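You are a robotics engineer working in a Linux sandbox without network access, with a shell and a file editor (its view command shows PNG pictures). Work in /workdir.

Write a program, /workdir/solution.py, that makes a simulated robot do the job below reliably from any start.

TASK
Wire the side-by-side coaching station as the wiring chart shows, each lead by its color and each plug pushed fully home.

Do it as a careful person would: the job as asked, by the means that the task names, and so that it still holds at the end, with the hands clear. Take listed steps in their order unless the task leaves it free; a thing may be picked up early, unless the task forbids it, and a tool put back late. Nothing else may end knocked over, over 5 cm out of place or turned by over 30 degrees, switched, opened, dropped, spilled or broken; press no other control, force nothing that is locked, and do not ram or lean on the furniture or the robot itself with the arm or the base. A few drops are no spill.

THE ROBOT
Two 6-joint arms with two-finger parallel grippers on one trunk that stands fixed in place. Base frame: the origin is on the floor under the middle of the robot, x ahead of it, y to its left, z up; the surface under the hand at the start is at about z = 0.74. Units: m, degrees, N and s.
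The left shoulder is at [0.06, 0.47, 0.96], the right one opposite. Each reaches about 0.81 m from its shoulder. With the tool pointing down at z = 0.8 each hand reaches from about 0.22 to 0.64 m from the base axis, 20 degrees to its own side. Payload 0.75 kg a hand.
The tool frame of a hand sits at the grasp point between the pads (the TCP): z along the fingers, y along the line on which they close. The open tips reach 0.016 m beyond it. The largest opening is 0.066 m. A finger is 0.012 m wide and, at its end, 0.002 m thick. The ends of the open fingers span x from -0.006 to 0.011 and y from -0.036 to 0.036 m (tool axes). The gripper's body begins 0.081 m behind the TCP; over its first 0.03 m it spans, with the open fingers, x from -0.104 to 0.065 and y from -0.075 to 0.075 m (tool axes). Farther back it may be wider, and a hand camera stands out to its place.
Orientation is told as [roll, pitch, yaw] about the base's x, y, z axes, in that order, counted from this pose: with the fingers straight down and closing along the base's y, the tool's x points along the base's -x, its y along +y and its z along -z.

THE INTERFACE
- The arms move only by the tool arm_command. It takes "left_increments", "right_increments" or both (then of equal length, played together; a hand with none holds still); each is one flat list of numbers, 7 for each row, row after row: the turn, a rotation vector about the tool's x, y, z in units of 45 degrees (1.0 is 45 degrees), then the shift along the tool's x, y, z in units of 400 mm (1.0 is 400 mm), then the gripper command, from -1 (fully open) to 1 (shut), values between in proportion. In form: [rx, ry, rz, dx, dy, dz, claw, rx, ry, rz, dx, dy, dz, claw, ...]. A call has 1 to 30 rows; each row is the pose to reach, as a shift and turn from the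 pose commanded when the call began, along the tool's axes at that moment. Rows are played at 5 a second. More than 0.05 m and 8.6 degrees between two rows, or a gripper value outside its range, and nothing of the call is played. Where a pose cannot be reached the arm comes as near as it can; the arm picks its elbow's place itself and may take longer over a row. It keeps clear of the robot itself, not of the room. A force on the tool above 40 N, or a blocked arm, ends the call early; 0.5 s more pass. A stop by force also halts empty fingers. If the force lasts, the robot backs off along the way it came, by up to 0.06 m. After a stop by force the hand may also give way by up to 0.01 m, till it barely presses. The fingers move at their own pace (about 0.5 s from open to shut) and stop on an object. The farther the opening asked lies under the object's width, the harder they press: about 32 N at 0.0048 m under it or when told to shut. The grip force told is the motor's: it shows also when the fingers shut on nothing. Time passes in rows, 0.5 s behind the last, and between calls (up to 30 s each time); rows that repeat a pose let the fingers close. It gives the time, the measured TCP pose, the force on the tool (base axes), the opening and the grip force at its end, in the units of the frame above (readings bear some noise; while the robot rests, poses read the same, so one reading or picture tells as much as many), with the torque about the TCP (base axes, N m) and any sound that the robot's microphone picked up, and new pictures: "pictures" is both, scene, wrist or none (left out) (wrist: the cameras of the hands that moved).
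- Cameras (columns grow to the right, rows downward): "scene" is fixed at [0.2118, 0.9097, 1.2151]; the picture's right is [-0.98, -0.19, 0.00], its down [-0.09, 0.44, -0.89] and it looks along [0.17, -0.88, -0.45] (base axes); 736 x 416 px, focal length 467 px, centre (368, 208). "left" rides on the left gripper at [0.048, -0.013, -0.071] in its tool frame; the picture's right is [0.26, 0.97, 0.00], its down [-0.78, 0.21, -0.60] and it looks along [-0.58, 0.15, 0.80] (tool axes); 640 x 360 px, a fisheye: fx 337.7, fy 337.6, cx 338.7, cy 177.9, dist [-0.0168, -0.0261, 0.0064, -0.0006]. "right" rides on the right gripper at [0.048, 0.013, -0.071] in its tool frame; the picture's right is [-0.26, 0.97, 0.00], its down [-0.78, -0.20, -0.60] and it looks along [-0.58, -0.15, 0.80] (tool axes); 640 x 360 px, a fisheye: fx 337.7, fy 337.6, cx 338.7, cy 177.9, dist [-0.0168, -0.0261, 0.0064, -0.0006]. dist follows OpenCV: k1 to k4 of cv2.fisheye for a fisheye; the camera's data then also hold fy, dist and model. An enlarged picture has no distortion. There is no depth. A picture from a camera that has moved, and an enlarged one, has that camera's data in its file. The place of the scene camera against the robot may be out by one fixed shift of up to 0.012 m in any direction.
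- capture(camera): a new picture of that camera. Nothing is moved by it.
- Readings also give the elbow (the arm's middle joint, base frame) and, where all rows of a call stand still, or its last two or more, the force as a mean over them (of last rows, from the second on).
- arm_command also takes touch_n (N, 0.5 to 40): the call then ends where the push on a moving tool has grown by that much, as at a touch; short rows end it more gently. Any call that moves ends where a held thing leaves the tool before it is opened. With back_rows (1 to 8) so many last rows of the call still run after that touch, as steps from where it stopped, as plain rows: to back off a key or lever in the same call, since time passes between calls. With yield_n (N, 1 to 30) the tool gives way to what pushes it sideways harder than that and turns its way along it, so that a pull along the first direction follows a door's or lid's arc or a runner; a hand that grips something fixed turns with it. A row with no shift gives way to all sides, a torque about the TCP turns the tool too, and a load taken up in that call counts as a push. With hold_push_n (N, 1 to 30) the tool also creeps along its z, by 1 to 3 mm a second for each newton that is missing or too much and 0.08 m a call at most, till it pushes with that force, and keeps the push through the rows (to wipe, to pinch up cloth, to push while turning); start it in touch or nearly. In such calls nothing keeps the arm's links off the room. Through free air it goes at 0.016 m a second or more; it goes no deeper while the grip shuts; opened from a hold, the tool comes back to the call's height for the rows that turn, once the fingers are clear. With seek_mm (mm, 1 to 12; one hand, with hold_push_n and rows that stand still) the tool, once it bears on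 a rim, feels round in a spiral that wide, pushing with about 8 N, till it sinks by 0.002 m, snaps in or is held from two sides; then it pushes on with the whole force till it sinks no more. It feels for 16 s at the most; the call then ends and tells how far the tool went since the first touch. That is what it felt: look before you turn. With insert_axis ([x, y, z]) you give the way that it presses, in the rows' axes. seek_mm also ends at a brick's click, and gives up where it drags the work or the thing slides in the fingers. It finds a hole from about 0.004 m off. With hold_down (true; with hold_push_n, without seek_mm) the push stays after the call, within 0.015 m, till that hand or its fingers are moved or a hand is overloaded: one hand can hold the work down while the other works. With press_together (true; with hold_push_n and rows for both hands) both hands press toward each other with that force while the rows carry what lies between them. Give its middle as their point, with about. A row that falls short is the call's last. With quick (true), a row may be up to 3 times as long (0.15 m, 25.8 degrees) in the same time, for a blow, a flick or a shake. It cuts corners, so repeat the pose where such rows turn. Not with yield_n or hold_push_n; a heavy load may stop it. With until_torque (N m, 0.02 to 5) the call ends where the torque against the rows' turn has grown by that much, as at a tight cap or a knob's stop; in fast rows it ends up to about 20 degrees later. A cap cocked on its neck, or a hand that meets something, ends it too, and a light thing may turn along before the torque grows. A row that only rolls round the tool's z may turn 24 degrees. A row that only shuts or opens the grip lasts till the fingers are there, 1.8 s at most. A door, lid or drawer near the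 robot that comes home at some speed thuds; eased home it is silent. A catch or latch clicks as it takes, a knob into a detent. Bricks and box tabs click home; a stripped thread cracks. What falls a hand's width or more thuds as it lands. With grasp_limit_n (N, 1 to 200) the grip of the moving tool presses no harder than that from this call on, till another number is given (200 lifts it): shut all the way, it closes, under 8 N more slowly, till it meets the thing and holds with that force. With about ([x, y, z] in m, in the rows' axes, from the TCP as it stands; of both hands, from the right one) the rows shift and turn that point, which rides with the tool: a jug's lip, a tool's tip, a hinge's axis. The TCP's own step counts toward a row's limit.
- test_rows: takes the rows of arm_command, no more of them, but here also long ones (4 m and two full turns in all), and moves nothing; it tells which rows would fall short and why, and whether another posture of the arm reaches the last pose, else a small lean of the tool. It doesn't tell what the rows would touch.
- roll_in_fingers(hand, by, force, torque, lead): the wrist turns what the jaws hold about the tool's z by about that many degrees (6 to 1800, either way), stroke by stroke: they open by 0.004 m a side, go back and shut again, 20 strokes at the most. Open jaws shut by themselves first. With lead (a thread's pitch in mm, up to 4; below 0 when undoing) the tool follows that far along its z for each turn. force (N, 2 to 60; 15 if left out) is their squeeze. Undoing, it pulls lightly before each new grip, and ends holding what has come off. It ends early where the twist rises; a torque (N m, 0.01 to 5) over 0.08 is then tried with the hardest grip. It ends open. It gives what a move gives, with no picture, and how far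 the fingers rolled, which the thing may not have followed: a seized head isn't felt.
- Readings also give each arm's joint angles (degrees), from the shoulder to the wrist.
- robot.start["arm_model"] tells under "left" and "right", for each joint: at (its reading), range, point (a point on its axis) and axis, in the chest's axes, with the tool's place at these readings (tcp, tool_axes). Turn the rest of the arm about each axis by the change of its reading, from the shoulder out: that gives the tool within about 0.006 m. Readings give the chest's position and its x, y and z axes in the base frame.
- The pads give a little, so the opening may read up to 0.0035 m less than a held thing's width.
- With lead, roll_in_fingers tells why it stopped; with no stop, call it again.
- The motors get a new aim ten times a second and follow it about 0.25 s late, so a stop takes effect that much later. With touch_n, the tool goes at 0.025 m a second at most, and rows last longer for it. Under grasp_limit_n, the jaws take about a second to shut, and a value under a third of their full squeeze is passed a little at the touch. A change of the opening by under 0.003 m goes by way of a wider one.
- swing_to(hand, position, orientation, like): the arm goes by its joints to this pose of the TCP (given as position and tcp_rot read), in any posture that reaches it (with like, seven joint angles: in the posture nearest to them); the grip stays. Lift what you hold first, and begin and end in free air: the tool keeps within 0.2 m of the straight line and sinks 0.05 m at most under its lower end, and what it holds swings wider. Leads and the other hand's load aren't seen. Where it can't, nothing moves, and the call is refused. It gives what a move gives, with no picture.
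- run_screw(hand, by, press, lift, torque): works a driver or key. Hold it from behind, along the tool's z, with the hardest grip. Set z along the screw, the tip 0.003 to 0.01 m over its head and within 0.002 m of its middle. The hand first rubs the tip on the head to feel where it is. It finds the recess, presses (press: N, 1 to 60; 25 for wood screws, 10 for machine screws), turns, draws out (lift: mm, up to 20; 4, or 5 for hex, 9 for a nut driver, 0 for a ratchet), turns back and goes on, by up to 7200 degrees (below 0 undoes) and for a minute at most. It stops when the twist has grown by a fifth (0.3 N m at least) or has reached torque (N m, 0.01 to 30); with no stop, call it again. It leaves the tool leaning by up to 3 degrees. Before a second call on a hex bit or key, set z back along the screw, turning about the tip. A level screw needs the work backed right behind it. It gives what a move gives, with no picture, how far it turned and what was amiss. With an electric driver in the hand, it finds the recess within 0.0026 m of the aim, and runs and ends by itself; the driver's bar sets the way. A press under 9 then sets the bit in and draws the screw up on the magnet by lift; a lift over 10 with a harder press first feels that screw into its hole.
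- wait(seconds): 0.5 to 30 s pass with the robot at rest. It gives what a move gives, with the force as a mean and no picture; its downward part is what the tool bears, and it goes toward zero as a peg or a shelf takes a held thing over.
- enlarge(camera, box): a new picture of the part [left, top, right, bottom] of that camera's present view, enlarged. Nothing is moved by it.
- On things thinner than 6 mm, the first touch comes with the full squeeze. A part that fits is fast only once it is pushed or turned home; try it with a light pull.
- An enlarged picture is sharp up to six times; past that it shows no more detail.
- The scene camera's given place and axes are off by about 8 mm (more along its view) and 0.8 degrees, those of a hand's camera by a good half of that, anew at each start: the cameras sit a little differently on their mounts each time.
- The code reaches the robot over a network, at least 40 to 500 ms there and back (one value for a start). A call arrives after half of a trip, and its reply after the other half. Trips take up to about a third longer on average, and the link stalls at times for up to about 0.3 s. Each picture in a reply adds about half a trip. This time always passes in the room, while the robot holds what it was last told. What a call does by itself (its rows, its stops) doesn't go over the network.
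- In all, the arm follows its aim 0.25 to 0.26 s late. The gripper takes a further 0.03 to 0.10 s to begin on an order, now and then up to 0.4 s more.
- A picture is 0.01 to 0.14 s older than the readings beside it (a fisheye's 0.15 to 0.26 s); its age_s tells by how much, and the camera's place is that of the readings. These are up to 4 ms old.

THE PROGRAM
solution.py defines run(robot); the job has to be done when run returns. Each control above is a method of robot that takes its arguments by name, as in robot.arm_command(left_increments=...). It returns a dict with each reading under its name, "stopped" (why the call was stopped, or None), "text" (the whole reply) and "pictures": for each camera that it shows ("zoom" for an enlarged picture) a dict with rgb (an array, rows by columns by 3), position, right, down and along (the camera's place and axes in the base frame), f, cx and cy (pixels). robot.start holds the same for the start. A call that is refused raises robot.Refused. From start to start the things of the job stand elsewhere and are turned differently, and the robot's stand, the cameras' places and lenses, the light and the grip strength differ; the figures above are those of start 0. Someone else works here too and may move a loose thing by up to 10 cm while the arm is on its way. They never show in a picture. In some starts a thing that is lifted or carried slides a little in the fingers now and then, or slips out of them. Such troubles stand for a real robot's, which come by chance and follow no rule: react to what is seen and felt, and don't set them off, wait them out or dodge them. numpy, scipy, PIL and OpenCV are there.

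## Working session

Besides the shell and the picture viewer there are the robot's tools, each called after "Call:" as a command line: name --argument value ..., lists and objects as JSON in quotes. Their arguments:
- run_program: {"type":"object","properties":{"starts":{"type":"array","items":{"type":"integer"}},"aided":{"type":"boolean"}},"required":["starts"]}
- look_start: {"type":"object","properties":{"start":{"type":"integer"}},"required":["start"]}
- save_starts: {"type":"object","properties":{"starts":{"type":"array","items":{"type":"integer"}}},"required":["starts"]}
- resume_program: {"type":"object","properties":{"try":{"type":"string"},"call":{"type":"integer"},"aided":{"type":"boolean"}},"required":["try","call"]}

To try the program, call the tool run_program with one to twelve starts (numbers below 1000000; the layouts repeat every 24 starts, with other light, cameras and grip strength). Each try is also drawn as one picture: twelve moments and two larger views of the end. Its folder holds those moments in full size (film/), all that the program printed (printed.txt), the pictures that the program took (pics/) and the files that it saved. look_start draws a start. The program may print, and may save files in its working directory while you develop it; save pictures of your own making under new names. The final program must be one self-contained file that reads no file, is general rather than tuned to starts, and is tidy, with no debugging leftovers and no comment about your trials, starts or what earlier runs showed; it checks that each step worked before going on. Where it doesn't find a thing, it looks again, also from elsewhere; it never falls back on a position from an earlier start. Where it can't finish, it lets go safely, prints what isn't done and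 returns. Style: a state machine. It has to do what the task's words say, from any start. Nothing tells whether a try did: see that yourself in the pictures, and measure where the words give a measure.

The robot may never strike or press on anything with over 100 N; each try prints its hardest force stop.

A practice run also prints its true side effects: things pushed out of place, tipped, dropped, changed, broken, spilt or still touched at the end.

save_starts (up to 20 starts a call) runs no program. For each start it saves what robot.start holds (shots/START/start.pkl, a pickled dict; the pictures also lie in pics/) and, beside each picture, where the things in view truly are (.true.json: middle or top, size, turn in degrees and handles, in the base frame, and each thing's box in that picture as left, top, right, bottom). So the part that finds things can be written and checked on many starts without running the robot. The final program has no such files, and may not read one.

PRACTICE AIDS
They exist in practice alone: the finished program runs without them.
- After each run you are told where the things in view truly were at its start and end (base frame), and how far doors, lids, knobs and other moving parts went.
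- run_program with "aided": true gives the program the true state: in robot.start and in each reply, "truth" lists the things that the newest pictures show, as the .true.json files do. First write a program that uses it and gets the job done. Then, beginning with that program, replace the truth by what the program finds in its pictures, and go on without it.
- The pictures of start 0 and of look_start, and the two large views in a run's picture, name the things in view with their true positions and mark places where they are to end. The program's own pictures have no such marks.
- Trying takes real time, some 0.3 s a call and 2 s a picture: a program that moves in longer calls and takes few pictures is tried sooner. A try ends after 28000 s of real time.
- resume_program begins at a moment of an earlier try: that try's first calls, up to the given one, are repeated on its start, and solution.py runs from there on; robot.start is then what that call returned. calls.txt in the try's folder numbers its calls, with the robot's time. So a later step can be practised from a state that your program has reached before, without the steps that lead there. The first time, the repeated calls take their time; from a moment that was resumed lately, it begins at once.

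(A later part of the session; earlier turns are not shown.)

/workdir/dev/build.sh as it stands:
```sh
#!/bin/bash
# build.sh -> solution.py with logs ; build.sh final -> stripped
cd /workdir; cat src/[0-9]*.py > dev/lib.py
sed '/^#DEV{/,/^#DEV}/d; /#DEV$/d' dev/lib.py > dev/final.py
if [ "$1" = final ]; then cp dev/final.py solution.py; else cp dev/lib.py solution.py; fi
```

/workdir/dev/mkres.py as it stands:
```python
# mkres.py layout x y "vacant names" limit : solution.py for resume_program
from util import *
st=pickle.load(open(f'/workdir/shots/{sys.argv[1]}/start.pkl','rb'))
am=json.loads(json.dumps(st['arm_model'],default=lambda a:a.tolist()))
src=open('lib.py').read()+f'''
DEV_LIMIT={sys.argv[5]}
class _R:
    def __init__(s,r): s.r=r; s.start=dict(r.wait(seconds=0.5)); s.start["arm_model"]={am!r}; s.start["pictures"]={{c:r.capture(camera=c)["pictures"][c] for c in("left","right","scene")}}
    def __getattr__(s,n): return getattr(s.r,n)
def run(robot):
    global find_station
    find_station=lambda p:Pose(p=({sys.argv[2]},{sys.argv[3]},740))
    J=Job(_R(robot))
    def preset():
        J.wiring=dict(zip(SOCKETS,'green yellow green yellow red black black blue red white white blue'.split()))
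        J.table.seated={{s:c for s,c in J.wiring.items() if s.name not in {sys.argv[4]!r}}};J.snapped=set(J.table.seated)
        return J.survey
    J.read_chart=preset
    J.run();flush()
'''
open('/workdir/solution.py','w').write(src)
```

```bash
cd /workdir; cat src/80_job.py
```

```text
# ---------------------------------------------------------------- the job

PATIENCE = 16  # setbacks with one lead before it is given up
MOST_STEPS = 900
MOST_INTERRUPTIONS = 20
MOST_PRESSES = 8  # tries at bringing home a plug that stands out of its socket
STUCK_AT = 1.7  # a plug that stands out farther than this is not merely askew
# For the left arm: where along the devices it looks, its camera's heading and dip in degrees, and its distance.
CALIBRATION_VIEWS = ((250, 0, 55, 340), (150, -30, 50, 320), (50, -55, 42, 300), (320, 35, 62, 280),
                     (200, -10, 70, 300), (300, -20, 45, 340), (100, -40, 60, 360), (220, 20, 50, 380))


class Job:
    """The state machine: each state is a method that returns the next one."""

    def __init__(self, robot):
        self.robot, self.table = robot, Table()
        station = find_station(robot.start["pictures"]["scene"])
        self.arms = [Arm(robot, name, station) for name in ("left", "right")]
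        self.arm = self.arms[1]  # the arm that is over the table; the other is parked
        self.wiring = {}  # socket: colour
        self.confirmed = set()  # sockets whose plug was seen home since a lead was last moved
        self.snapped = set()  # sockets whose plug was heard to snap in
        self.setbacks, self.fetches = Counter(), Counter()  # for each lead
        self.stalls, self.presses = Counter(), Counter()  # for each socket
        self.last_seen = {colour: [] for colour in SHAPES}  # colour: where its loose plugs were when the lead was last moved, the one taken first
        self.colour = self.socket = self.grasp = self.stuck = self.tow = self.home = None
        self.sighted = None  # the colour of a lead that was just seen from close by
        self.held = None  # what is in the fingers, with its pose in the tool's axes
        self.misses, self.tipping = 0, 1

    def run(self):
        state, interruptions = self.calibrate, 0
        for _ in range(MOST_STEPS):
            note("==", state.__name__, self.colour, self.socket and self.socket.name, self.setbacks[self.colour])  #DEV
            if _state["t"] > DEV_LIMIT or state.__name__ == DEV_STOP: break  #DEV
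            try:
                state = state()
            except (Interrupted, self.robot.Refused, ValueError, IndexError, cv2.error) as reason:
                self.setback(f"a step was cut short ({reason})")
                state, interruptions = self.recover, interruptions + 1
            except Exception: import traceback; note("!! BUG", traceback.format_exc().replace("\n", " | ")[-700:]); state, interruptions = self.recover, interruptions + 5  #DEV
            if state is None or interruptions > MOST_INTERRUPTIONS:
                break
        self.finish()

    def finish(self):
        """Lets go, takes the hand clear and tells what is not done."""
        for step, due in ((self.put_back, self.holding), (self.let_go, self.arm.opening == 0), (self.arm.park, True)):
            try:
                if due:
                    step()
            except (Interrupted, self.robot.Refused) as reason:
                print("A last move was interrupted:", reason)
        missing = [f"{colour} lead into {socket.name}" for socket, colour in self.wiring.items() if socket not in self.confirmed]
        if missing or not self.wiring:
            print("Not done, or not seen done:", ", ".join(missing) or "all leads; the chart was not read")
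        else:
            print("All plugs are home.")

    def use(self, arm):
        if arm is not self.arm:
            self.arm.park()
        self.arm = arm
        return arm

    def viewpoint(self, arm, point, distance, heading, dip):
        """The cost and pose of the easiest way for this hand's camera to see the point from about that direction (degrees)."""
        options = []
        for swing, nod in product((0, -25, 25, -50, 50, -80, 80, 180), (0, -12, 12, -25, -32)):
            pose = arm.viewing(point, (heading + swing) * DEG, (dip + nod) * DEG, distance * (1.5 if nod < -30 else 1))
            change = min(abs(swing), 220 - abs(swing)) / 50 + abs(nod) / 20 + 2 * (nod < -30) + 1.5 * (arm is not self.arm)
            options.append((arm.strain(pose) + change + 20 - self.table.clearance(pose, OPEN), pose))
        return min(options, key=lambda option: option[0])

    def face(self, point, distance, heading, dip, arms=None):
        """Takes a hand to where its camera sees the point from about that direction."""
        options = [(*self.viewpoint(arm, point, distance, heading, dip), arm) for arm in arms or self.arms]
        _, pose, arm = min(options, key=lambda option: option[0])
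        self.use(arm).opening = OPEN
        arm.fly(pose)
        return arm

    def setback(self, reason, weight=1.0):
        self.setbacks[self.colour] += weight
        return note("!!", reason)  #DEV
        print(f"{self.colour} lead: {reason}" if self.colour else reason)

    def vacant(self, colour):
        return [socket for socket, wired in self.wiring.items() if wired == colour and socket not in self.table.seated]

    # States that look round

    def calibrate(self):
        """Calibrates each arm against the devices."""
        for arm in self.arms:
            learnt, finger_views = 0, []
            for y, heading, dip, distance in CALIBRATION_VIEWS:
                focus = np.array([0, arm.side * y, SOCKET_HEIGHT])
                self.face(focus, distance, arm.side * heading, dip, [arm])
                mounted = arm.find_mount(finger_views)
                learnt += arm.learn_from(arm.look(focus, 170), focus)
                if learnt >= 4 and mounted:
                    break
        return self.read_chart

    def read_chart(self):
        """Reads from the chart which colour goes into which socket."""
        for y, heading, dip in ((0, 25, 30), (120, -25, 30), (-120, 10, 35), (60, 40, 25), (-60, -40, 25)):
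            guess = BEHIND_DEVICES.shifted(y * Y)
            arm = self.face(guess.p, 520, heading, dip)
            chart = find_chart(arm.look(guess.p, 360), guess, spread((3, 1, 5), (25, 80, 10)))
            if chart:
                view = arm.look(chart.p, 240)
                chart = find_chart(view, chart, spread(1, 5))
            if chart and (wiring := read_wiring(view, chart)):
                self.wiring = wiring
                note("wiring", list(wiring.values()))  #DEV
                return self.survey
        return None

    def survey(self):
        """Looks over the table for all plugs."""
        for y in (-290, -110, 70, 250, 430):
            self.scan(np.array([-115, y, 0]), 70, SHAPES)
        return self.choose

    def scan(self, point, heading, colours):
        view = self.face(point, 300, -np.copysign(heading, point[1]), 72).look(point, 175)
        self.arm.learn_from(view, np.array([0, np.clip(point[1], -360, 360), SOCKET_HEIGHT]))
        return view, self.table.update(view, colours)

    def search(self):
        """Looks for the lead's loose plugs, each time where they are likeliest to be."""
        hints = self.last_seen[self.colour] + [plug.middle for plug in self.table.plugs(self.colour)]
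        search = Search(self.colour, hints, [socket.centre for socket in self.vacant(self.colour)])
        for count in range(9):
            heading = (70, 70, 20, 110)[(count + int(self.setbacks[self.colour])) % 4]
            search.take_in(*self.scan(search.likeliest, heading, [self.colour] if count else SHAPES))
            if self.table.all_found(self.colour):
                break
        return self.choose_grasp

    # States that take a plug

    def choose(self):
        """Picks the lead to go on with: a begun one, or one that lies near the devices and on top of the others."""
        table = self.table

        def turn_of(colour):
            plugs, ends = table.plugs(colour), [socket.y for socket, wired in self.wiring.items() if wired == colour]
            others = [plug for other in SHAPES if other != colour for plug in table.plugs(other)]
            burying = sum(table.buries(socket, others) for socket in self.vacant(colour))
            beneath = any(plug.under & set(leads) for plug in plugs) or any(colour in other.over for other in others)
            covered = sum(table.in_the_way(plug)[0] for plug in plugs) + 2.3 * beneath
            distance = -max((plug.middle[0] for plug in plugs), default=-150)
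            begun = (colour == self.colour) + (table.unplugged(colour) == 1)
            return self.setbacks[colour] // 4, distance + 0.2 * np.ptp(ends) + 150 * (burying + covered - begun)

        leads = [colour for colour in SHAPES if table.unplugged(colour) and self.setbacks[colour] < PATIENCE]
        if not leads:
            return self.inspect
        note("order", *[f"{c}:{turn_of(c)[1]:.0f}" for c in leads])  #DEV
        self.colour, self.tow = min(leads, key=turn_of), None
        table.whim = min(self.setbacks[self.colour] / 2, 2)
        just_seen, self.sighted = self.sighted == self.colour, None
        return self.choose_grasp if just_seen or table.all_found(self.colour) else self.search

    def choose_grasp(self):
        """Picks the plug, its socket and the grasp.

        The plug nearer the devices goes first, as the stiff cable would drag it against them otherwise,
        and into the socket that leaves the cable uncrossed.
        """
        table, options = self.table, []
        plugs, sockets = table.plugs(self.colour), self.vacant(self.colour)
        if plugs and not table.all_found(self.colour) and abs(plugs[0].roll) > 45 * DEG:
            self.fetches[self.colour] += 1  # an end that hangs keeps the other one twisted, so it is mostly fetched first
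            plugs = [] if self.fetches[self.colour] % 3 else plugs
        for plug in plugs:
            others = [other for other in plugs if other is not plug]
            dragging = sum(ramp(other.middle[0], -170, -110) * ramp(other.middle[0] - plug.middle[0], 5, 25) for other in others)
            hindrance, failures = table.in_the_way(plug)[0], table.failures(plug)
            trouble = 12 * dragging - 4 * table.trust(plug)
            options.append((trouble + 11, plug, None, None))
            for socket in sockets:
                direct = table.direct_grasp(self.arms, plug, socket)
                grasp = direct or table.any_grasp(self.arms, plug)
                crossed = sum(plug.footprint.inv(other.middle)[1] for other in others) * sum(end.y - socket.y for end in sockets) < -1
                if grasp:
                    cost = min(grasp.cost, 4) + 3 * (direct is None) + 4 * crossed + 4 * table.buries(socket, others)
                    options.append((trouble + cost + 8 * hindrance + 5.5 * (failures % 3), plug, grasp, socket))
        _, self.stuck, self.grasp, self.socket = min(options, key=lambda option: option[0], default=(None,) * 4)
        if self.grasp: note("grasp", self.grasp.arm.name, self.grasp.plug.middle, self.grasp.plug.pose.heading / DEG, "lean", self.grasp.lean / DEG, "roll", self.grasp.roll / DEG, self.grasp.backward, _)  #DEV
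        return self.approach if self.grasp else self.choose_cord

    def choose_cord(self):
        """For a plug that is out of sight or cannot be gripped, picks a piece of its cable to draw it out by."""
        self.setback("a plug cannot be gripped where it lies" if self.stuck else "a plug is out of sight", 0.5)
        options = self.stuck and self.tows_from_loose(self.stuck) or self.tows_from_other_end()
        if not options:
            return self.choose
        _, self.grasp, self.tow = min(options, key=lambda option: option[0])
        note("cord", self.grasp.arm.name, self.grasp.plug.middle, self.grasp.plug.pose.heading / DEG, "lean", self.grasp.lean / DEG, "roll", self.grasp.roll / DEG, self.grasp.backward, self.tow)  #DEV
        return self.approach

    def look_at_cord(self, point):
        """Looks down at the table round a point: the view, and the lead's loose plugs in it."""
        heading = -np.copysign(70, point[1]) + 40 * self.table.whim * self.table.random.uniform(-1, 1)
        view = self.face(point, 300, heading, 75).look(point, 190)
        return view, self.table.update(view, [self.colour])

    def tows_from_loose(self, plug):
        """Ways of gripping the cable behind this plug."""
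        view, found = self.look_at_cord(plug.footprint(-60 * X))
        self.table.failed.append(plug)
        self.table.forget(plug)
        plug = next((other for other in found if other.is_at(plug, 12)), plug)
        return self.table.tows(self.arms, follow_cord(view, plug), plug.colour, Tow(plug.middle, 25))

    def tows_from_other_end(self):
        """Ways of gripping the cable where it runs to the table's edge, or else where it is lost from sight."""
        table, colour = self.table, self.colour
        ends = [Plug(colour, Pose(p=anchor)) for anchor in table.anchors(colour)] + ([] if self.stuck else table.plugs(colour))
        if ends:
            path = follow_cord(self.look_at_cord(ends[0].footprint(-130 * X))[0], ends[0])
            path = path[np.cumprod(path[1:, 0] > TABLE_EDGE).sum()::-1]
        else:
            path = np.array(self.last_seen[colour] + [self.vacant(colour)[0].centre])[:1]
        tow = Tow(path[0], CORD_LENGTH + 25 - 5 * len(path))
        for aside in () if tow.at_edge else (0, -230, 230):
            point = np.array([TABLE_EDGE + 30, np.clip(tow.end[1] + aside, -480, 480), 0])
            inward = cord_from_edge(self.look_at_cord(point)[0], colour)
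            if inward is not None:
                path, tow = inward, Tow(inward[0], max(tow.length - np.linalg.norm(inward[0] - tow.end), 60))
                break
        return table.tows(self.arms, path, colour, tow)

    def approach(self):
        """Hovers over the plug, sees just how it lies and makes sure that the grasp suits that."""
        table, grasp, arm = self.table, self.grasp, self.use(self.grasp.arm)
        arm.opening, expected = 44, grasp.plug
        arm.fly(grasp.hover)
        view = arm.look(expected.middle, 60)
        plug = table.close_look(view, expected)
        mark([view], *(("cord", plug.pose @ Pose(p=(-13, 0, 0))) if self.tow else (self.colour, plug.pose))); truth_note("hover", arm, plug.pose, self.colour); note("close", plug.score)  #DEV
        if plug.score < (0.27 if self.tow else 0.42):
            table.failed.append(expected)
            self.setback("it is not where it was seen", 0.25)
            return self.choose
        grasp.plug, grasp.along, grasp.covered = plug, table.in_the_way(plug)[1], crossed_by_cable(view, plug)
        grasp.room = TIGHT_ROOM if table.beside(plug, grasp.along, 13) > 0.06 or table.failures(plug) % 2 else JAW_ROOM
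        note("hindrance", *table.in_the_way(plug), "pitch", plug.pitch / DEG, "roll", plug.roll / DEG, "covered", grasp.covered, "room", grasp.room)  #DEV
        unmoved = np.all(abs(expected.footprint.step_to(plug.footprint)) < spread(15, 12))
        if unmoved and abs(wrap(2 * (plug.roll - expected.roll))) < 30 * DEG and abs(plug.pitch - expected.pitch) < 12 * DEG:
< truncated 19 characters >e.grasp_cost(grasp) < np.inf and arm.can_reach(grasp.pose(JAW_ROOM, 1)):
                return self.take
            table.failed.append(plug)
        self.setback("it does not lie as it seemed to", 0.25)
        self.sighted = self.colour
        return self.choose

    def take(self):
        """Lowers the fingertips to the table either side of the plug and grips it."""
        grasp, arm, plug, table = self.grasp, self.arm, self.grasp.plug, self.table
        arm.opening = grasp.width + grasp.room
        for height in (24, 19, 15):
            arm.go(grasp.pose(grasp.room, height), pace=0.4)
            if abs(arm.pose.step_to(grasp.pose(grasp.room, height))[4]) < grasp.room / 6:
                break
        self.confirmed.clear()
        self.last_seen[self.colour] = [plug.middle] + [other.middle for other in table.plugs(self.colour) if other is not plug]
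        table.loose = [other for other in table.loose if other.colour != self.colour]
        room = 3 if grasp.roll else TIGHT_ROOM  # a rolled hand gets deep enough only with its fingers close together
        above, goal = grasp.pose(grasp.room, 2.5 if grasp.roll else 5), grasp.pose(room)
        arm.go(above, pace=0.2, free=False)
        if arm.pose.p[2] > above.p[2] + 3.5 and arm.force[2] > 10:
            table.failed.append(plug)
            self.setback("a finger came down on something")
            return self.let_go
        arm.opening = grasp.width + room
        if grasp.roll:
            arm.grip(arm.opening)
        for height in (0, -1.5, -3):
            arm.go(goal.shifted(height * Z), pace=0.2, free=False)
            if arm.pose.p[2] < goal.p[2] + 1.2 or arm.force[2] > 9:
                break
        aloft = max(arm.pose.p[2] - goal.p[2], 0)
        arm.grip(0)
        self.held, self.misses = replace(plug, pose=goal.shifted(aloft * Z).inv @ grasp.axis), 0
        truth_note("gripped", arm, arm.pose @ self.held.pose, self.colour); note("aloft", aloft, arm.gap)  #DEV
        if (self.holding or self.tow) and arm.thickness < plug.shape.width + 2.5:  # a cable may be caught above the shut tips
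            return self.lift
        table.failed.append(plug)
        self.setback("something else is between the fingers" if self.holding else "the fingers shut on nothing")
        return self.let_go

    @property
    def holding(self):
        return self.held is not None and self.arm.thickness > 0.6 * self.held.shape.height

    def lift(self):
        """Draws the plug out from under a cable that crosses it, lifts it and sees how it sits in the fingers."""
        arm, grasp, held = self.arm, self.grasp, self.held
        if self.tow:
            arm.go(arm.pose.shifted(20 * Z), pace=0.3)
            self.table.failed.append(grasp.plug)
            return self.haul if self.tow.at_edge else self.put_down
        back = -40 * grasp.covered * grasp.plug.footprint.R[:, 0]
        if self.table.clearance(arm.pose.shifted(back), 20) < 2 or arm.strain(grasp.hover.shifted(back)) == np.inf:
            back = 0 * back
        arm.go(arm.pose.shifted(4 * Z), arm.pose.shifted(back + 12 * Z), grasp.hover.shifted(back), pace=0.3)
        if not self.holding:
            self.table.failed.append(grasp.plug)
            self.setback("the plug slipped out")
            return self.let_go
        if abs(arm.thickness - held.shape.width) > 0.8:
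            self.setback("the plug is not held by its sides")
            return self.put_down
        if not grasp.backward:
            view = arm.look_at_held(arm.pose(held.middle), 45)
            seen = held_plug(view, replace(held, pose=arm.pose @ held.pose), 0.04)
            mark([view], self.colour, seen.pose); note("lifted", seen.score, held.pose.step_to(arm.pose.inv @ seen.pose) / spread(1, 1)); truth_note("lifted", arm, seen.pose, self.colour)  #DEV
            if seen.score > 0.25:
                held.pose = arm.pose.inv @ seen.pose
        return self.carry if self.find_home() else self.put_down

    def haul(self):
        """Raises the cable toward the devices, to draw its plug in from the table's edge or up over it."""
        pose = self.table.hauling_place(self.arm, self.held, self.tow)
        if pose:
            self.arm.go(pose, pace=0.35)
            self.tow = replace(self.tow, end=self.tow.landing(pose(self.held.middle)), least=-10)
            note("hauled", pose.p, self.tow)  #DEV
        return self.put_down

    def find_home(self):
        """Works out the held plug's pose in its socket. Tells whether the hand can bring it there as it holds it."""
        tool = self.held.pose.inv
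        strain, self.home = entry(self.arm, self.socket, tool)
        return strain < np.inf and self.table.clearance(self.home @ tool, 24) > 0.5 and (self.home @ tool)(np.vstack(HAND))[:, 2].min() > 8

    # States that plug it in

    def carry(self):
        """Takes the plug to just in front of its socket."""
        self.arm.fly(self.home.shifted(-31 * X) @ self.held.pose.inv, height=65, pace=0.7)
        return self.align

    def align(self):
        """Sees the plug and the socket together, and brings the tip up to the hole with all joints going forward."""
        arm, socket, held = self.arm, self.socket, self.held
        if not self.holding:
            self.setback("the plug slipped out")
            return self.let_go
        view = arm.look_at_held(socket.centre - 20 * X, 60)
        finger = view.hidden
        view.hidden = view.built | view.cover([part.at(arm.pose @ held.pose) for part in held.parts], 2.5)
        arm.learn_from(view, socket.centre)
        view.hidden, view.maps, tool = finger, {}, view.pose @ arm.mount.inv
        seen = held_plug(view, replace(held, pose=tool @ held.pose), 0.04 if self.misses else 0.1)
        mark([view], self.colour, seen.pose); note("in hand", seen.score, held.pose.step_to(tool.inv @ seen.pose) / spread(1, 1)); truth_note("align", arm, seen.pose, self.colour)  #DEV
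        if seen.score > 0.25:
            held.pose = tool.inv @ seen.pose
        if self.misses > (2 if seen.score > 0.36 else 0) or not self.find_home():
            self.setback("the plug does not go in as it is held")
            return self.put_down
        touch = arm.pose @ tool.inv @ self.home @ Pose(p=first_touch(arm, socket, held.shape)) @ held.pose.inv
        for tolerance in (0.9, 1.1, 1.3, 1.5):
            for back in (11.5, 7, 2.5):
                arm.go(touch.shifted(-back * X), pace=0.3)
            if np.linalg.norm((arm.pose @ held.pose).p[1:] - (touch @ held.pose).p[1:]) < tolerance:
                break
        truth_note("before", arm, Pose(p=socket.centre + first_touch(arm, socket, held.shape)) @ held.pose.inv @ touch.inv @ arm.pose @ held.pose, self.colour)  #DEV
        return self.insert

    def insert(self):
        """Pushes the plug in till it snaps home, or backs off if it does not get there."""
        arm, socket, seated = self.arm, self.socket, self.table.seated
        seated[socket] = self.colour
        self.snapped.discard(socket)
        for force, seek in ((19, 1.5 + self.stalls[socket] % 3), (24, 4)):
            if arm.push(force, seek):
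                truth_note("pushed", arm, arm.pose @ self.held.pose, self.colour)  #DEV
                self.snapped.add(socket)
                del self.last_seen[self.colour][0]
                return self.let_go
            truth_note("pushed", arm, arm.pose @ self.held.pose, self.colour)  #DEV
            off = (arm.pose @ self.held.pose).p - socket.centre
            entered = -0.5 * self.held.shape.tip[0] < off[0] < 4 and np.linalg.norm(off[1:]) < 4
            if self.holding and not entered:
                mark([arm.look(self.socket.centre - 10 * X, 30)], self.colour, arm.pose @ self.held.pose)  #DEV
                arm.go(self.home.shifted(-31 * X) @ self.held.pose.inv, pace=0.2, rest=1)
            if not self.holding:
                break
            if not entered:
                del seated[socket]
                self.misses += 1
                self.stalls[socket] += 1
                return self.align
        self.let_go()
        return self.check

    def put_down(self):
        """Lays down what is held where the plug can be taken better; one held by its flat faces is rolled to tip over."""
        arm, held = self.arm, self.held
        if self.tow:
            pose = self.table.towing_place(arm, held, self.tow)
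        else:
            on_side = not held.shape.round and abs(arm.thickness - held.shape.height) < 1
            lay = self.grasp.plug.roll
            if on_side:
                self.tipping = -np.sign(lay) if 20 * DEG < abs(lay) < 80 * DEG else -self.tipping
            pose = self.table.resting_place(self.arms, arm, held, self.socket, on_side * self.tipping * 54 * DEG)
        self.setbacks[self.colour] += 0.4
        if pose is None:
            return self.put_back
        self.last_seen[self.colour][0] = self.tow.landing(pose.p) if self.tow else pose.p
        arm.fly(pose.shifted(15 * Z), height=25 if self.tow else 45, pace=0.6)
        arm.go(pose, pace=0.2, free=False)
        return self.let_go

    def put_back(self):
        """Lays what is held back where it was taken."""
        self.table.failed.append(self.grasp.plug)
        self.held = None
        self.arm.fly(self.grasp.pose(JAW_ROOM, 20), height=45, pace=0.4)
        self.arm.go(self.grasp.pose(JAW_ROOM, 4), pace=0.2, free=False)
        return self.let_go

    def let_go(self):
        """Opens the fingers a little and takes them clear: a rolled hand sideways first, any other straight up."""
        arm = self.arm
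        arm.grip(np.clip(arm.gap + 10, 18, 32))
        self.held, back = None, -arm.pose.R[:, 2]
        if abs(arm.pose.R[2, 1]) > 0.6:
            arm.shift(25 * back * (1, 1, 0.2), 45 * back + 30 * Z)
        else:
            arm.shift(18 * Z + 4 * back, 30 * back + (90 if self.tow else 30) * Z)
        return self.choose

    def recover(self):
        """After an interrupted move: lays back what is still held, or else lets go and lifts the hand."""
        if self.holding:
            return self.put_back
        self.let_go()
        return self.choose if self.wiring else self.calibrate

    # States that check the work

    def inspect(self):
        """Has each plug checked that has not been seen home since a lead was last moved."""
        due = [socket for socket in self.table.seated if socket not in self.confirmed and self.presses[socket] < MOST_PRESSES]
        self.socket = max(due, key=lambda socket: self.arm.side * socket.y, default=None)
        return self.check if due else None

    def look_along(self, socket, heading, dip):
        """Looks at a socket from an arm's own side: the view, and the seated plugs' sockets in the middle of it."""
        sights = {arm: (socket.centre - 10 * X - 40 * arm.side * Y, 220, -arm.side * heading, dip) for arm in self.arms}
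        arm = min(sights, key=lambda arm: self.viewpoint(arm, *sights[arm])[0])
        point = sights[arm][0]
        view = self.face(*sights[arm], [arm]).look(point, 95)
        arm.learn_from(view, socket.centre)
        return view, [other for other in self.table.seated if abs(other.y - point[1]) < 65]

    def check(self):
        """Looks aslant at the devices' front to see how deep the plug sits in its socket, and its neighbours too."""
        socket, seated = self.socket, self.table.seated
        view, sockets = self.look_along(socket, 48, 62)
        seen = {other: seated_plug(view, other, seated[other]) for other in sockets}
        for other, plug in seen.items():
            tried = other in self.snapped or self.presses[other]
            if tried and plug.score > 0.35 and -plug.pose.p[0] < np.interp(self.presses[other], (1, 3), (0.9, 1.4)):
                self.confirmed.add(other)
        if socket in self.confirmed or self.presses[socket] >= MOST_PRESSES:
            return self.choose
        self.colour, plug = seated[socket], seen[socket]
        if plug.score < 0.2:
            plug = seated_plug(self.look_along(socket, 75, 66)[0], socket, self.colour)
        if plug.score >= 0.2:
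            self.setback("the plug is not fully home")
            self.grasp = Grasp(self.arm, plug, 0, 0)
            return self.pull_out if self.presses[socket] % 3 == 2 and -plug.pose.p[0] > STUCK_AT else self.press
        del seated[socket]
        self.last_seen[self.colour], self.presses[socket] = [socket.centre - 50 * X], 0
        self.setback("the plug is not in its socket")
        return self.choose

    def grip_in_socket(self, along):
        """Grips the plug that stands out of its socket at this place along it, and returns the plug as it is held."""
        plug = self.grasp.plug
        self.presses[self.socket] += 1
        grips = [(arm, Pose(p=plug.pose.p) @ grip_pose(lean, 6, along), lean) for arm, lean in product(self.arms, LEANS)]
        arm, pose, lean = min(grips, key=lambda grip: grip[0].strain(grip[1].shifted(10 * X)) + abs(grip[2] - 26 * DEG))
        self.use(arm).opening = plug.across + JAW_ROOM
        arm.fly(pose.shifted((-12, 0, 35)))
        for offset in ((-8, 0, 18), (-4, 0, 1), (0, 0, 0)):
            arm.go(pose.shifted(offset), pace=0.3)
        arm.grip(0)
        return replace(plug, pose=grip_pose(lean, 6, along).inv)

    def press(self):
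        """Pushes home a plug that stands out of its socket. One that sticks, as a round pin does, is wiggled too."""
        socket, plug = self.socket, self.grasp.plug
        short, tries, was_home = -plug.pose.p[0], self.presses[socket], socket in self.snapped
        sticks = short > STUCK_AT and (tries or plug.shape.round or not was_home)
        from_behind = sticks and tries % 3 == was_home
        self.grip_in_socket(-BODY_LENGTH - 8 if from_behind else GRIP_AT - 2)
        if sticks:
            self.arm.push(24, 4)
        else:
            self.arm.shift(*[(min(short, 6) + beyond) * X for beyond in (0, 3, 6, 9, 9, 9, 2)])
        self.arm.grip(30)
        self.let_go()
        return self.check

    def pull_out(self):
        """Pulls out a plug that will not go home, and stretches its lead to undo any loop that is pinched under it."""
        socket, held = self.socket, self.grip_in_socket(GRIP_AT)
        below = Pose(p=(-80, socket.y, held.shape.height / 2))
        self.held, self.tow, self.misses = held, None, 0
        self.grasp = Grasp(self.arm, replace(held, pose=below), LEANS[1], 0)
        self.last_seen[self.colour].insert(0, below.p)
        self.confirmed.clear()
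        del self.table.seated[socket]
        self.arm.go(self.arm.pose.shifted(-30 * X), pace=0.15, rest=1, free=False)
        if pose := self.table.stretching_place(self.arm, held, socket):
            self.arm.go(pose, pace=0.4)
        return self.carry if self.find_home() else self.put_down


def run(robot):
    Job(robot).run()
    flush()  #DEV
```

```bash
cd /workdir; ls runs | tail -15; sed -n 175,200p runs/026_start111/calls.txt | cut -c1-160; grep -n "==" runs/026_start111/log.txt | sed -n 40,100p | cut -c1-120; grep -n "Socket(" src/*.py | head -20; grep -n "SOCKETS" src/10_models.py src/30_station.py | head
```

```text
023_start97
024_start104
025_start104
026_start101
026_start102
026_start103
026_start105
026_start106
026_start108
026_start110
026_start111
026_start115
026_start96
026_start98
026_start99
175 335.1 s arm_command
176 336.1 s arm_command
177 337.5 s arm_command
178 339.3 s arm_command
179 339.6 s enlarge
180 342.8 s arm_command
181 342.9 s enlarge
182 344.4 s arm_command
183 345.3 s arm_command
184 346.2 s arm_command
185 347.3 s arm_command
186 348.4 s arm_command
187 349.3 s arm_command
188 350.4 s arm_command
189 351.5 s arm_command
190 352.4 s arm_command
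191 356.0 s arm_command
192 357.5 s arm_command
193 359.2 s arm_command
194 363.8 s arm_command
195 363.9 s enlarge
196 367.0 s arm_command
197 367.1 s enlarge
198 370.5 s arm_command
199 370.7 s enlarge
200 375.3 s arm_command
353: 212.2 == lift red splitter RECORD 0.25
360: 214.3 == put_down red splitter RECORD 0.25
365: 219.3 == let_go red splitter RECORD 0.65
368: 222.4 == choose red splitter RECORD 0.65
370: 222.4 == search red splitter RECORD 0.65
379: 227.2 == choose_grasp red splitter RECORD 0.65
381: 227.2 == approach red splitter RECORD 0.65
392: 237.1 == take red splitter RECORD 0.65
408: 245.3 == let_go red splitter RECORD 1.65
411: 248.3 == choose red splitter RECORD 1.65
413: 248.3 == search red splitter RECORD 1.65
422: 254.4 == choose_grasp red splitter RECORD 1.65
424: 254.4 == approach red splitter RECORD 1.65
433: 261.6 == take red splitter RECORD 1.65
444: 268.1 == lift red splitter RECORD 1.65
451: 270.4 == carry red splitter RECORD 1.65
454: 275.4 == align red splitter RECORD 1.65
468: 278.9 == insert red splitter RECORD 1.65
471: 283.6 == let_go red splitter RECORD 1.65
474: 286.9 == choose red splitter RECORD 1.65
476: 286.9 == choose_grasp blue splitter RECORD 0
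478: 286.9 == approach blue hub VOICE 0
490: 294.3 == choose blue hub VOICE 0.25
492: 294.3 == choose_grasp blue hub VOICE 0.25
494: 294.3 == approach blue hub VOICE 0.25
503: 299.0 == take blue hub VOICE 0.25
513: 304.9 == lift blue hub VOICE 0.25
520: 306.8 == carry blue hub VOICE 0.25
523: 310.0 == align blue hub VOICE 0.25
537: 313.4 == insert blue hub VOICE 0.25
540: 317.6 == let_go blue hub VOICE 0.25
543: 321.0 == choose blue hub VOICE 0.25
545: 321.0 == search blue hub VOICE 0.25
552: 325.2 == choose_grasp blue hub VOICE 0.25
554: 325.2 == approach blue console NET 0.25
563: 331.4 == take blue console NET 0.25
573: 337.5 == lift blue console NET 0.25
580: 339.3 == carry blue console NET 0.25
583: 342.8 == align blue console NET 0.25
609: 352.4 == insert blue console NET 0.25
612: 356.0 == let_go blue console NET 0.25
615: 359.2 == choose blue console NET 0.25
617: 359.2 == search white console NET 0
673: 410.2 == choose_grasp white console NET 0
675: 410.2 == approach white recorder USB 0
686: 421.0 == take white recorder USB 0
696: 427.5 == lift white recorder USB 0
700: 429.4 == put_down white recorder USB 1.0
705: 435.9 == let_go white recorder USB 1.4
708: 439.9 == choose white recorder USB 1.4
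710: 439.9 == search white recorder USB 1.4
767: 492.0 == choose_grasp white recorder USB 1.4
769: 492.0 == approach white hub USB 1.4
779: 496.6 == choose white hub USB 1.65
781: 496.6 == search white hub USB 1.65
834: 535.0 == choose_grasp white hub USB 1.65
836: 535.0 == approach white recorder USB 1.65
845: 540.0 == choose white recorder USB 1.9
847: 540.0 == search white recorder USB 1.9
900: 580.6 == choose_grasp white recorder USB 1.9
902: 580.6 == approach white recorder USB 1.9
src/10_models.py:86:    Socket("trainee amplifier LINE", 366, 4.5, 4.5),
src/10_models.py:87:    Socket("coach amplifier LINE", 271, 4.5, 4.5),
src/10_models.py:88:    Socket("splitter TRAINEE", 186, 4.5, 4.5),
src/10_models.py:89:    Socket("splitter COACH", 146, 4.5, 4.5),
src/10_models.py:90:    Socket("splitter RECORD", 106, 4.5, 4.5),
src/10_models.py:91:    Socket("splitter PHONE", 66, 13.1, 9.2),
src/10_models.py:92:    Socket("console AUDIO", -24, 13.1, 9.2),
src/10_models.py:93:    Socket("console NET", -94, 13.1, 9.2),
src/10_models.py:94:    Socket("recorder INPUT", -188, 4.5, 4.5),
src/10_models.py:95:    Socket("recorder USB", -230, 13.4, 5.8),
src/10_models.py:96:    Socket("hub USB", -304, 13.4, 5.8, 1.0),
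src/10_models.py:97:    Socket("hub VOICE", -344, 13.1, 9.2, 1.0),
src/10_models.py:98:    Socket("hub DATA", -384, 13.1, 9.2, 1.0),
src/10_models.py:85:SOCKETS = [
src/30_station.py:51:    for socket in SOCKETS:
```

```bash
cd /workdir; grep -E "wiring|== insert|station" runs/026_start111/log.txt | cut -c1-220 | head -20; cd dev; ./build.sh; python mkres.py 15 533 -12 "trainee amplifier LINE,splitter TRAINEE,splitter PHONE,console AUDIO,recorder USB,hub USB" 1000; tail -22 ../solution.py | cut -c1-200
```

```text
  45.2 wiring ['green', 'yellow', 'green', 'yellow', 'red', 'black', 'black', 'blue', 'red', 'white', 'white', 'blue']
 106.2 == insert yellow splitter COACH 0
 145.4 == insert yellow coach amplifier LINE 0
 182.9 == insert red recorder INPUT 0.25
 278.9 == insert red splitter RECORD 1.65
 313.4 == insert blue hub VOICE 0.25
 352.4 == insert blue console NET 0.25
 933.1 == insert black console AUDIO 0
 978.9 == insert black splitter PHONE 0
1008.8 == insert green trainee amplifier LINE 0
1046.9 == insert green splitter TRAINEE 0
            self.arm.go(pose, pace=0.4)
        return self.carry if self.find_home() else self.put_down


def run(robot):
    Job(robot).run()
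    flush()  #DEV

DEV_LIMIT=1000
class _R:
    def __init__(s,r): s.r=r; s.start=dict(r.wait(seconds=0.5)); s.start["arm_model"]={'left': {'at': [59.65, 9.27, 0.01, 71.43, -0.02, 99.98, 59.61], 'range': [[-175.0, 175.0], [-104.0, 70.0], [0.0, 
    def __getattr__(s,n): return getattr(s.r,n)
def run(robot):
    global find_station
    find_station=lambda p:Pose(p=(533,-12,740))
    J=Job(_R(robot))
    def preset():
        J.wiring=dict(zip(SOCKETS,'green yellow green yellow red black black blue red white white blue'.split()))
        J.table.seated={s:c for s,c in J.wiring.items() if s.name not in 'trainee amplifier LINE,splitter TRAINEE,splitter PHONE,console AUDIO,recorder USB,hub USB'};J.snapped=set(J.table.seated)
        return J.survey
    J.read_chart=preset
    J.run();flush()
```

Call:
resume_program --try "026_start111" --call 193

```text
start 111: the program ran to its end; ended at 810 s after 219 calls; force stops 0; side effects: none; picture: runs/027_start111/film.png
truly, at the start (base frame, m): green lead middle [0.319, 0.135, 0.743]; green plug middle [0.287, 0.246, 0.746], turned -1.0 degrees; green plug middle [0.334, 0.245, 0.746], turned -1.0 degrees; black lead middle [0.325, -0.087, 0.743]; black plug middle [0.277, 0.039, 0.746], turned 10.0 degrees; black plug middle [0.325, 0.048, 0.746], turned 10.0 degrees; white lead middle [0.269, -0.358, 0.754]; white plug middle [0.26, -0.227, 0.748], turned -18.0 degrees; white plug middle [0.325, -0.238, 0.748], turned -109.0 degrees; yellow lead middle [0.439, 0.129, 0.743]; yellow plug middle [0.409, 0.257, 0.746], turned 2.0 degrees; yellow plug middle [0.457, 0.259, 0.746], turned 2.0 degrees; red lead middle [0.416, -0.105, 0.743]; red plug middle [0.423, 0.03, 0.746], turned -13.0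 degrees; red plug middle [0.47, 0.019, 0.746], turned -13.0 degrees; blue lead middle [0.322, -0.362, 0.745]
truly, at the end (base frame, m): green lead middle [0.406, 0.254, 0.751]; green plug middle [0.519, 0.355, 0.768], turned -90.0 degrees; green plug middle [0.519, 0.175, 0.768], turned -90.0 degrees; black lead middle [0.388, 0.003, 0.753]; black plug middle [0.518, 0.055, 0.768], turned -90.0 degrees; black plug middle [0.519, -0.035, 0.768], turned -90.0 degrees; white lead middle [0.391, -0.258, 0.759]; white plug middle [0.516, -0.315, 0.768], turned 90.0 degrees; white plug middle [0.516, -0.241, 0.768], turned 90.0 degrees; yellow lead middle [0.42, 0.141, 0.751]; yellow plug middle [0.519, 0.26, 0.768], turned -90.0 degrees; yellow plug middle [0.519, 0.135, 0.768], turned -90.0 degrees; red lead middle [0.413, -0.059, 0.752]; red plug middle [0.519, 0.095, 0.768], turned -89.0 degrees; red plug middle [0.519, -0.199, 0.768], turned -90.0 degrees; blue lead middle [0.403, -0.229, 0.753]
All plugs are home.
```

```bash
cd /workdir; grep -E "==|haul|!!|40 N|cord" runs/027_start111/log.txt | cut -c1-200 | head -70
```

```text
   0.0 == calibrate None None 0
 399.0 == preset None None 0
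 399.0 == survey None None 0
 427.9 == choose None None 0
 427.9 == search white None 0
 491.5 == choose_grasp white None 0
 491.5 == choose_cord white None 0
 491.5 !! a plug is out of sight
 500.2 cord right [-248.84 -218.88    2.  ] -160.41 lean 0.0 roll 0.0 True Tow(end=array([-263.03, -223.75,    2.  ]), length=315.0, least=40.0)
 500.2 == approach white None 0.5
 506.5 == take white None 0.5
 511.7 == lift white None 0.5
 513.0 == haul white None 0.5
 518.2 hauled [  38.99 -277.95  266.76] Tow(end=array([-152.94, -243.83,    2.  ]), length=315.0, least=-10)
 518.2 == put_down white None 0.5
 525.6 == let_go white None 0.9
 529.1 == choose white None 0.9
 529.1 == search white None 0.9
 538.1 == choose_grasp white None 0.9
 538.1 == approach white recorder USB 0.9
 546.0 !! it does not lie as it seemed to
 546.0 == choose white recorder USB 1.15
 546.0 == choose_grasp white recorder USB 1.15
 546.0 == approach white recorder USB 1.15
 550.6 == take white recorder USB 1.15
 556.5 == lift white recorder USB 1.15
 558.6 == carry white recorder USB 1.15
 563.7 == align white recorder USB 1.15
 567.5 == insert white recorder USB 1.15
 576.0 == let_go white recorder USB 1.15
 579.8 == choose white recorder USB 1.15
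 579.8 == search white recorder USB 1.15
 584.3 == choose_grasp white recorder USB 1.15
 584.3 == approach white hub USB 1.15
 591.4 == take white hub USB 1.15
 597.4 == lift white hub USB 1.15
 599.3 == carry white hub USB 1.15
 605.2 == align white hub USB 1.15
 612.2 == insert white hub USB 1.15
 616.3 == let_go white hub USB 1.15
 620.0 == choose white hub USB 1.15
 620.0 == choose_grasp green hub USB 0
 620.0 == approach green splitter TRAINEE 0
 627.8 == take green splitter TRAINEE 0
 634.0 == lift green splitter TRAINEE 0
 636.2 == carry green splitter TRAINEE 0
 641.9 == align green splitter TRAINEE 0
 645.6 == insert green splitter TRAINEE 0
 649.8 == let_go green splitter TRAINEE 0
 653.3 == choose green splitter TRAINEE 0
 653.3 == search green splitter TRAINEE 0
 657.6 == choose_grasp green splitter TRAINEE 0
 657.6 == approach green trainee amplifier LINE 0
 665.1 == take green trainee amplifier LINE 0
 671.4 == lift green trainee amplifier LINE 0
 673.3 == carry green trainee amplifier LINE 0
 679.0 == align green trainee amplifier LINE 0
 682.9 == insert green trainee amplifier LINE 0
 687.2 == let_go green trainee amplifier LINE 0
 690.6 == choose green trainee amplifier LINE 0
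 690.6 == choose_grasp black trainee amplifier LINE 0
 690.6 == approach black console AUDIO 0
 700.0 == take black console AUDIO 0
 709.5 == lift black console AUDIO 0
 711.5 == carry black console AUDIO 0
 720.4 == align black console AUDIO 0
 724.0 == insert black console AUDIO 0
 730.0 == let_go black console AUDIO 0
 733.4 == choose black console AUDIO 0
 733.4 == search black console AUDIO 0
```

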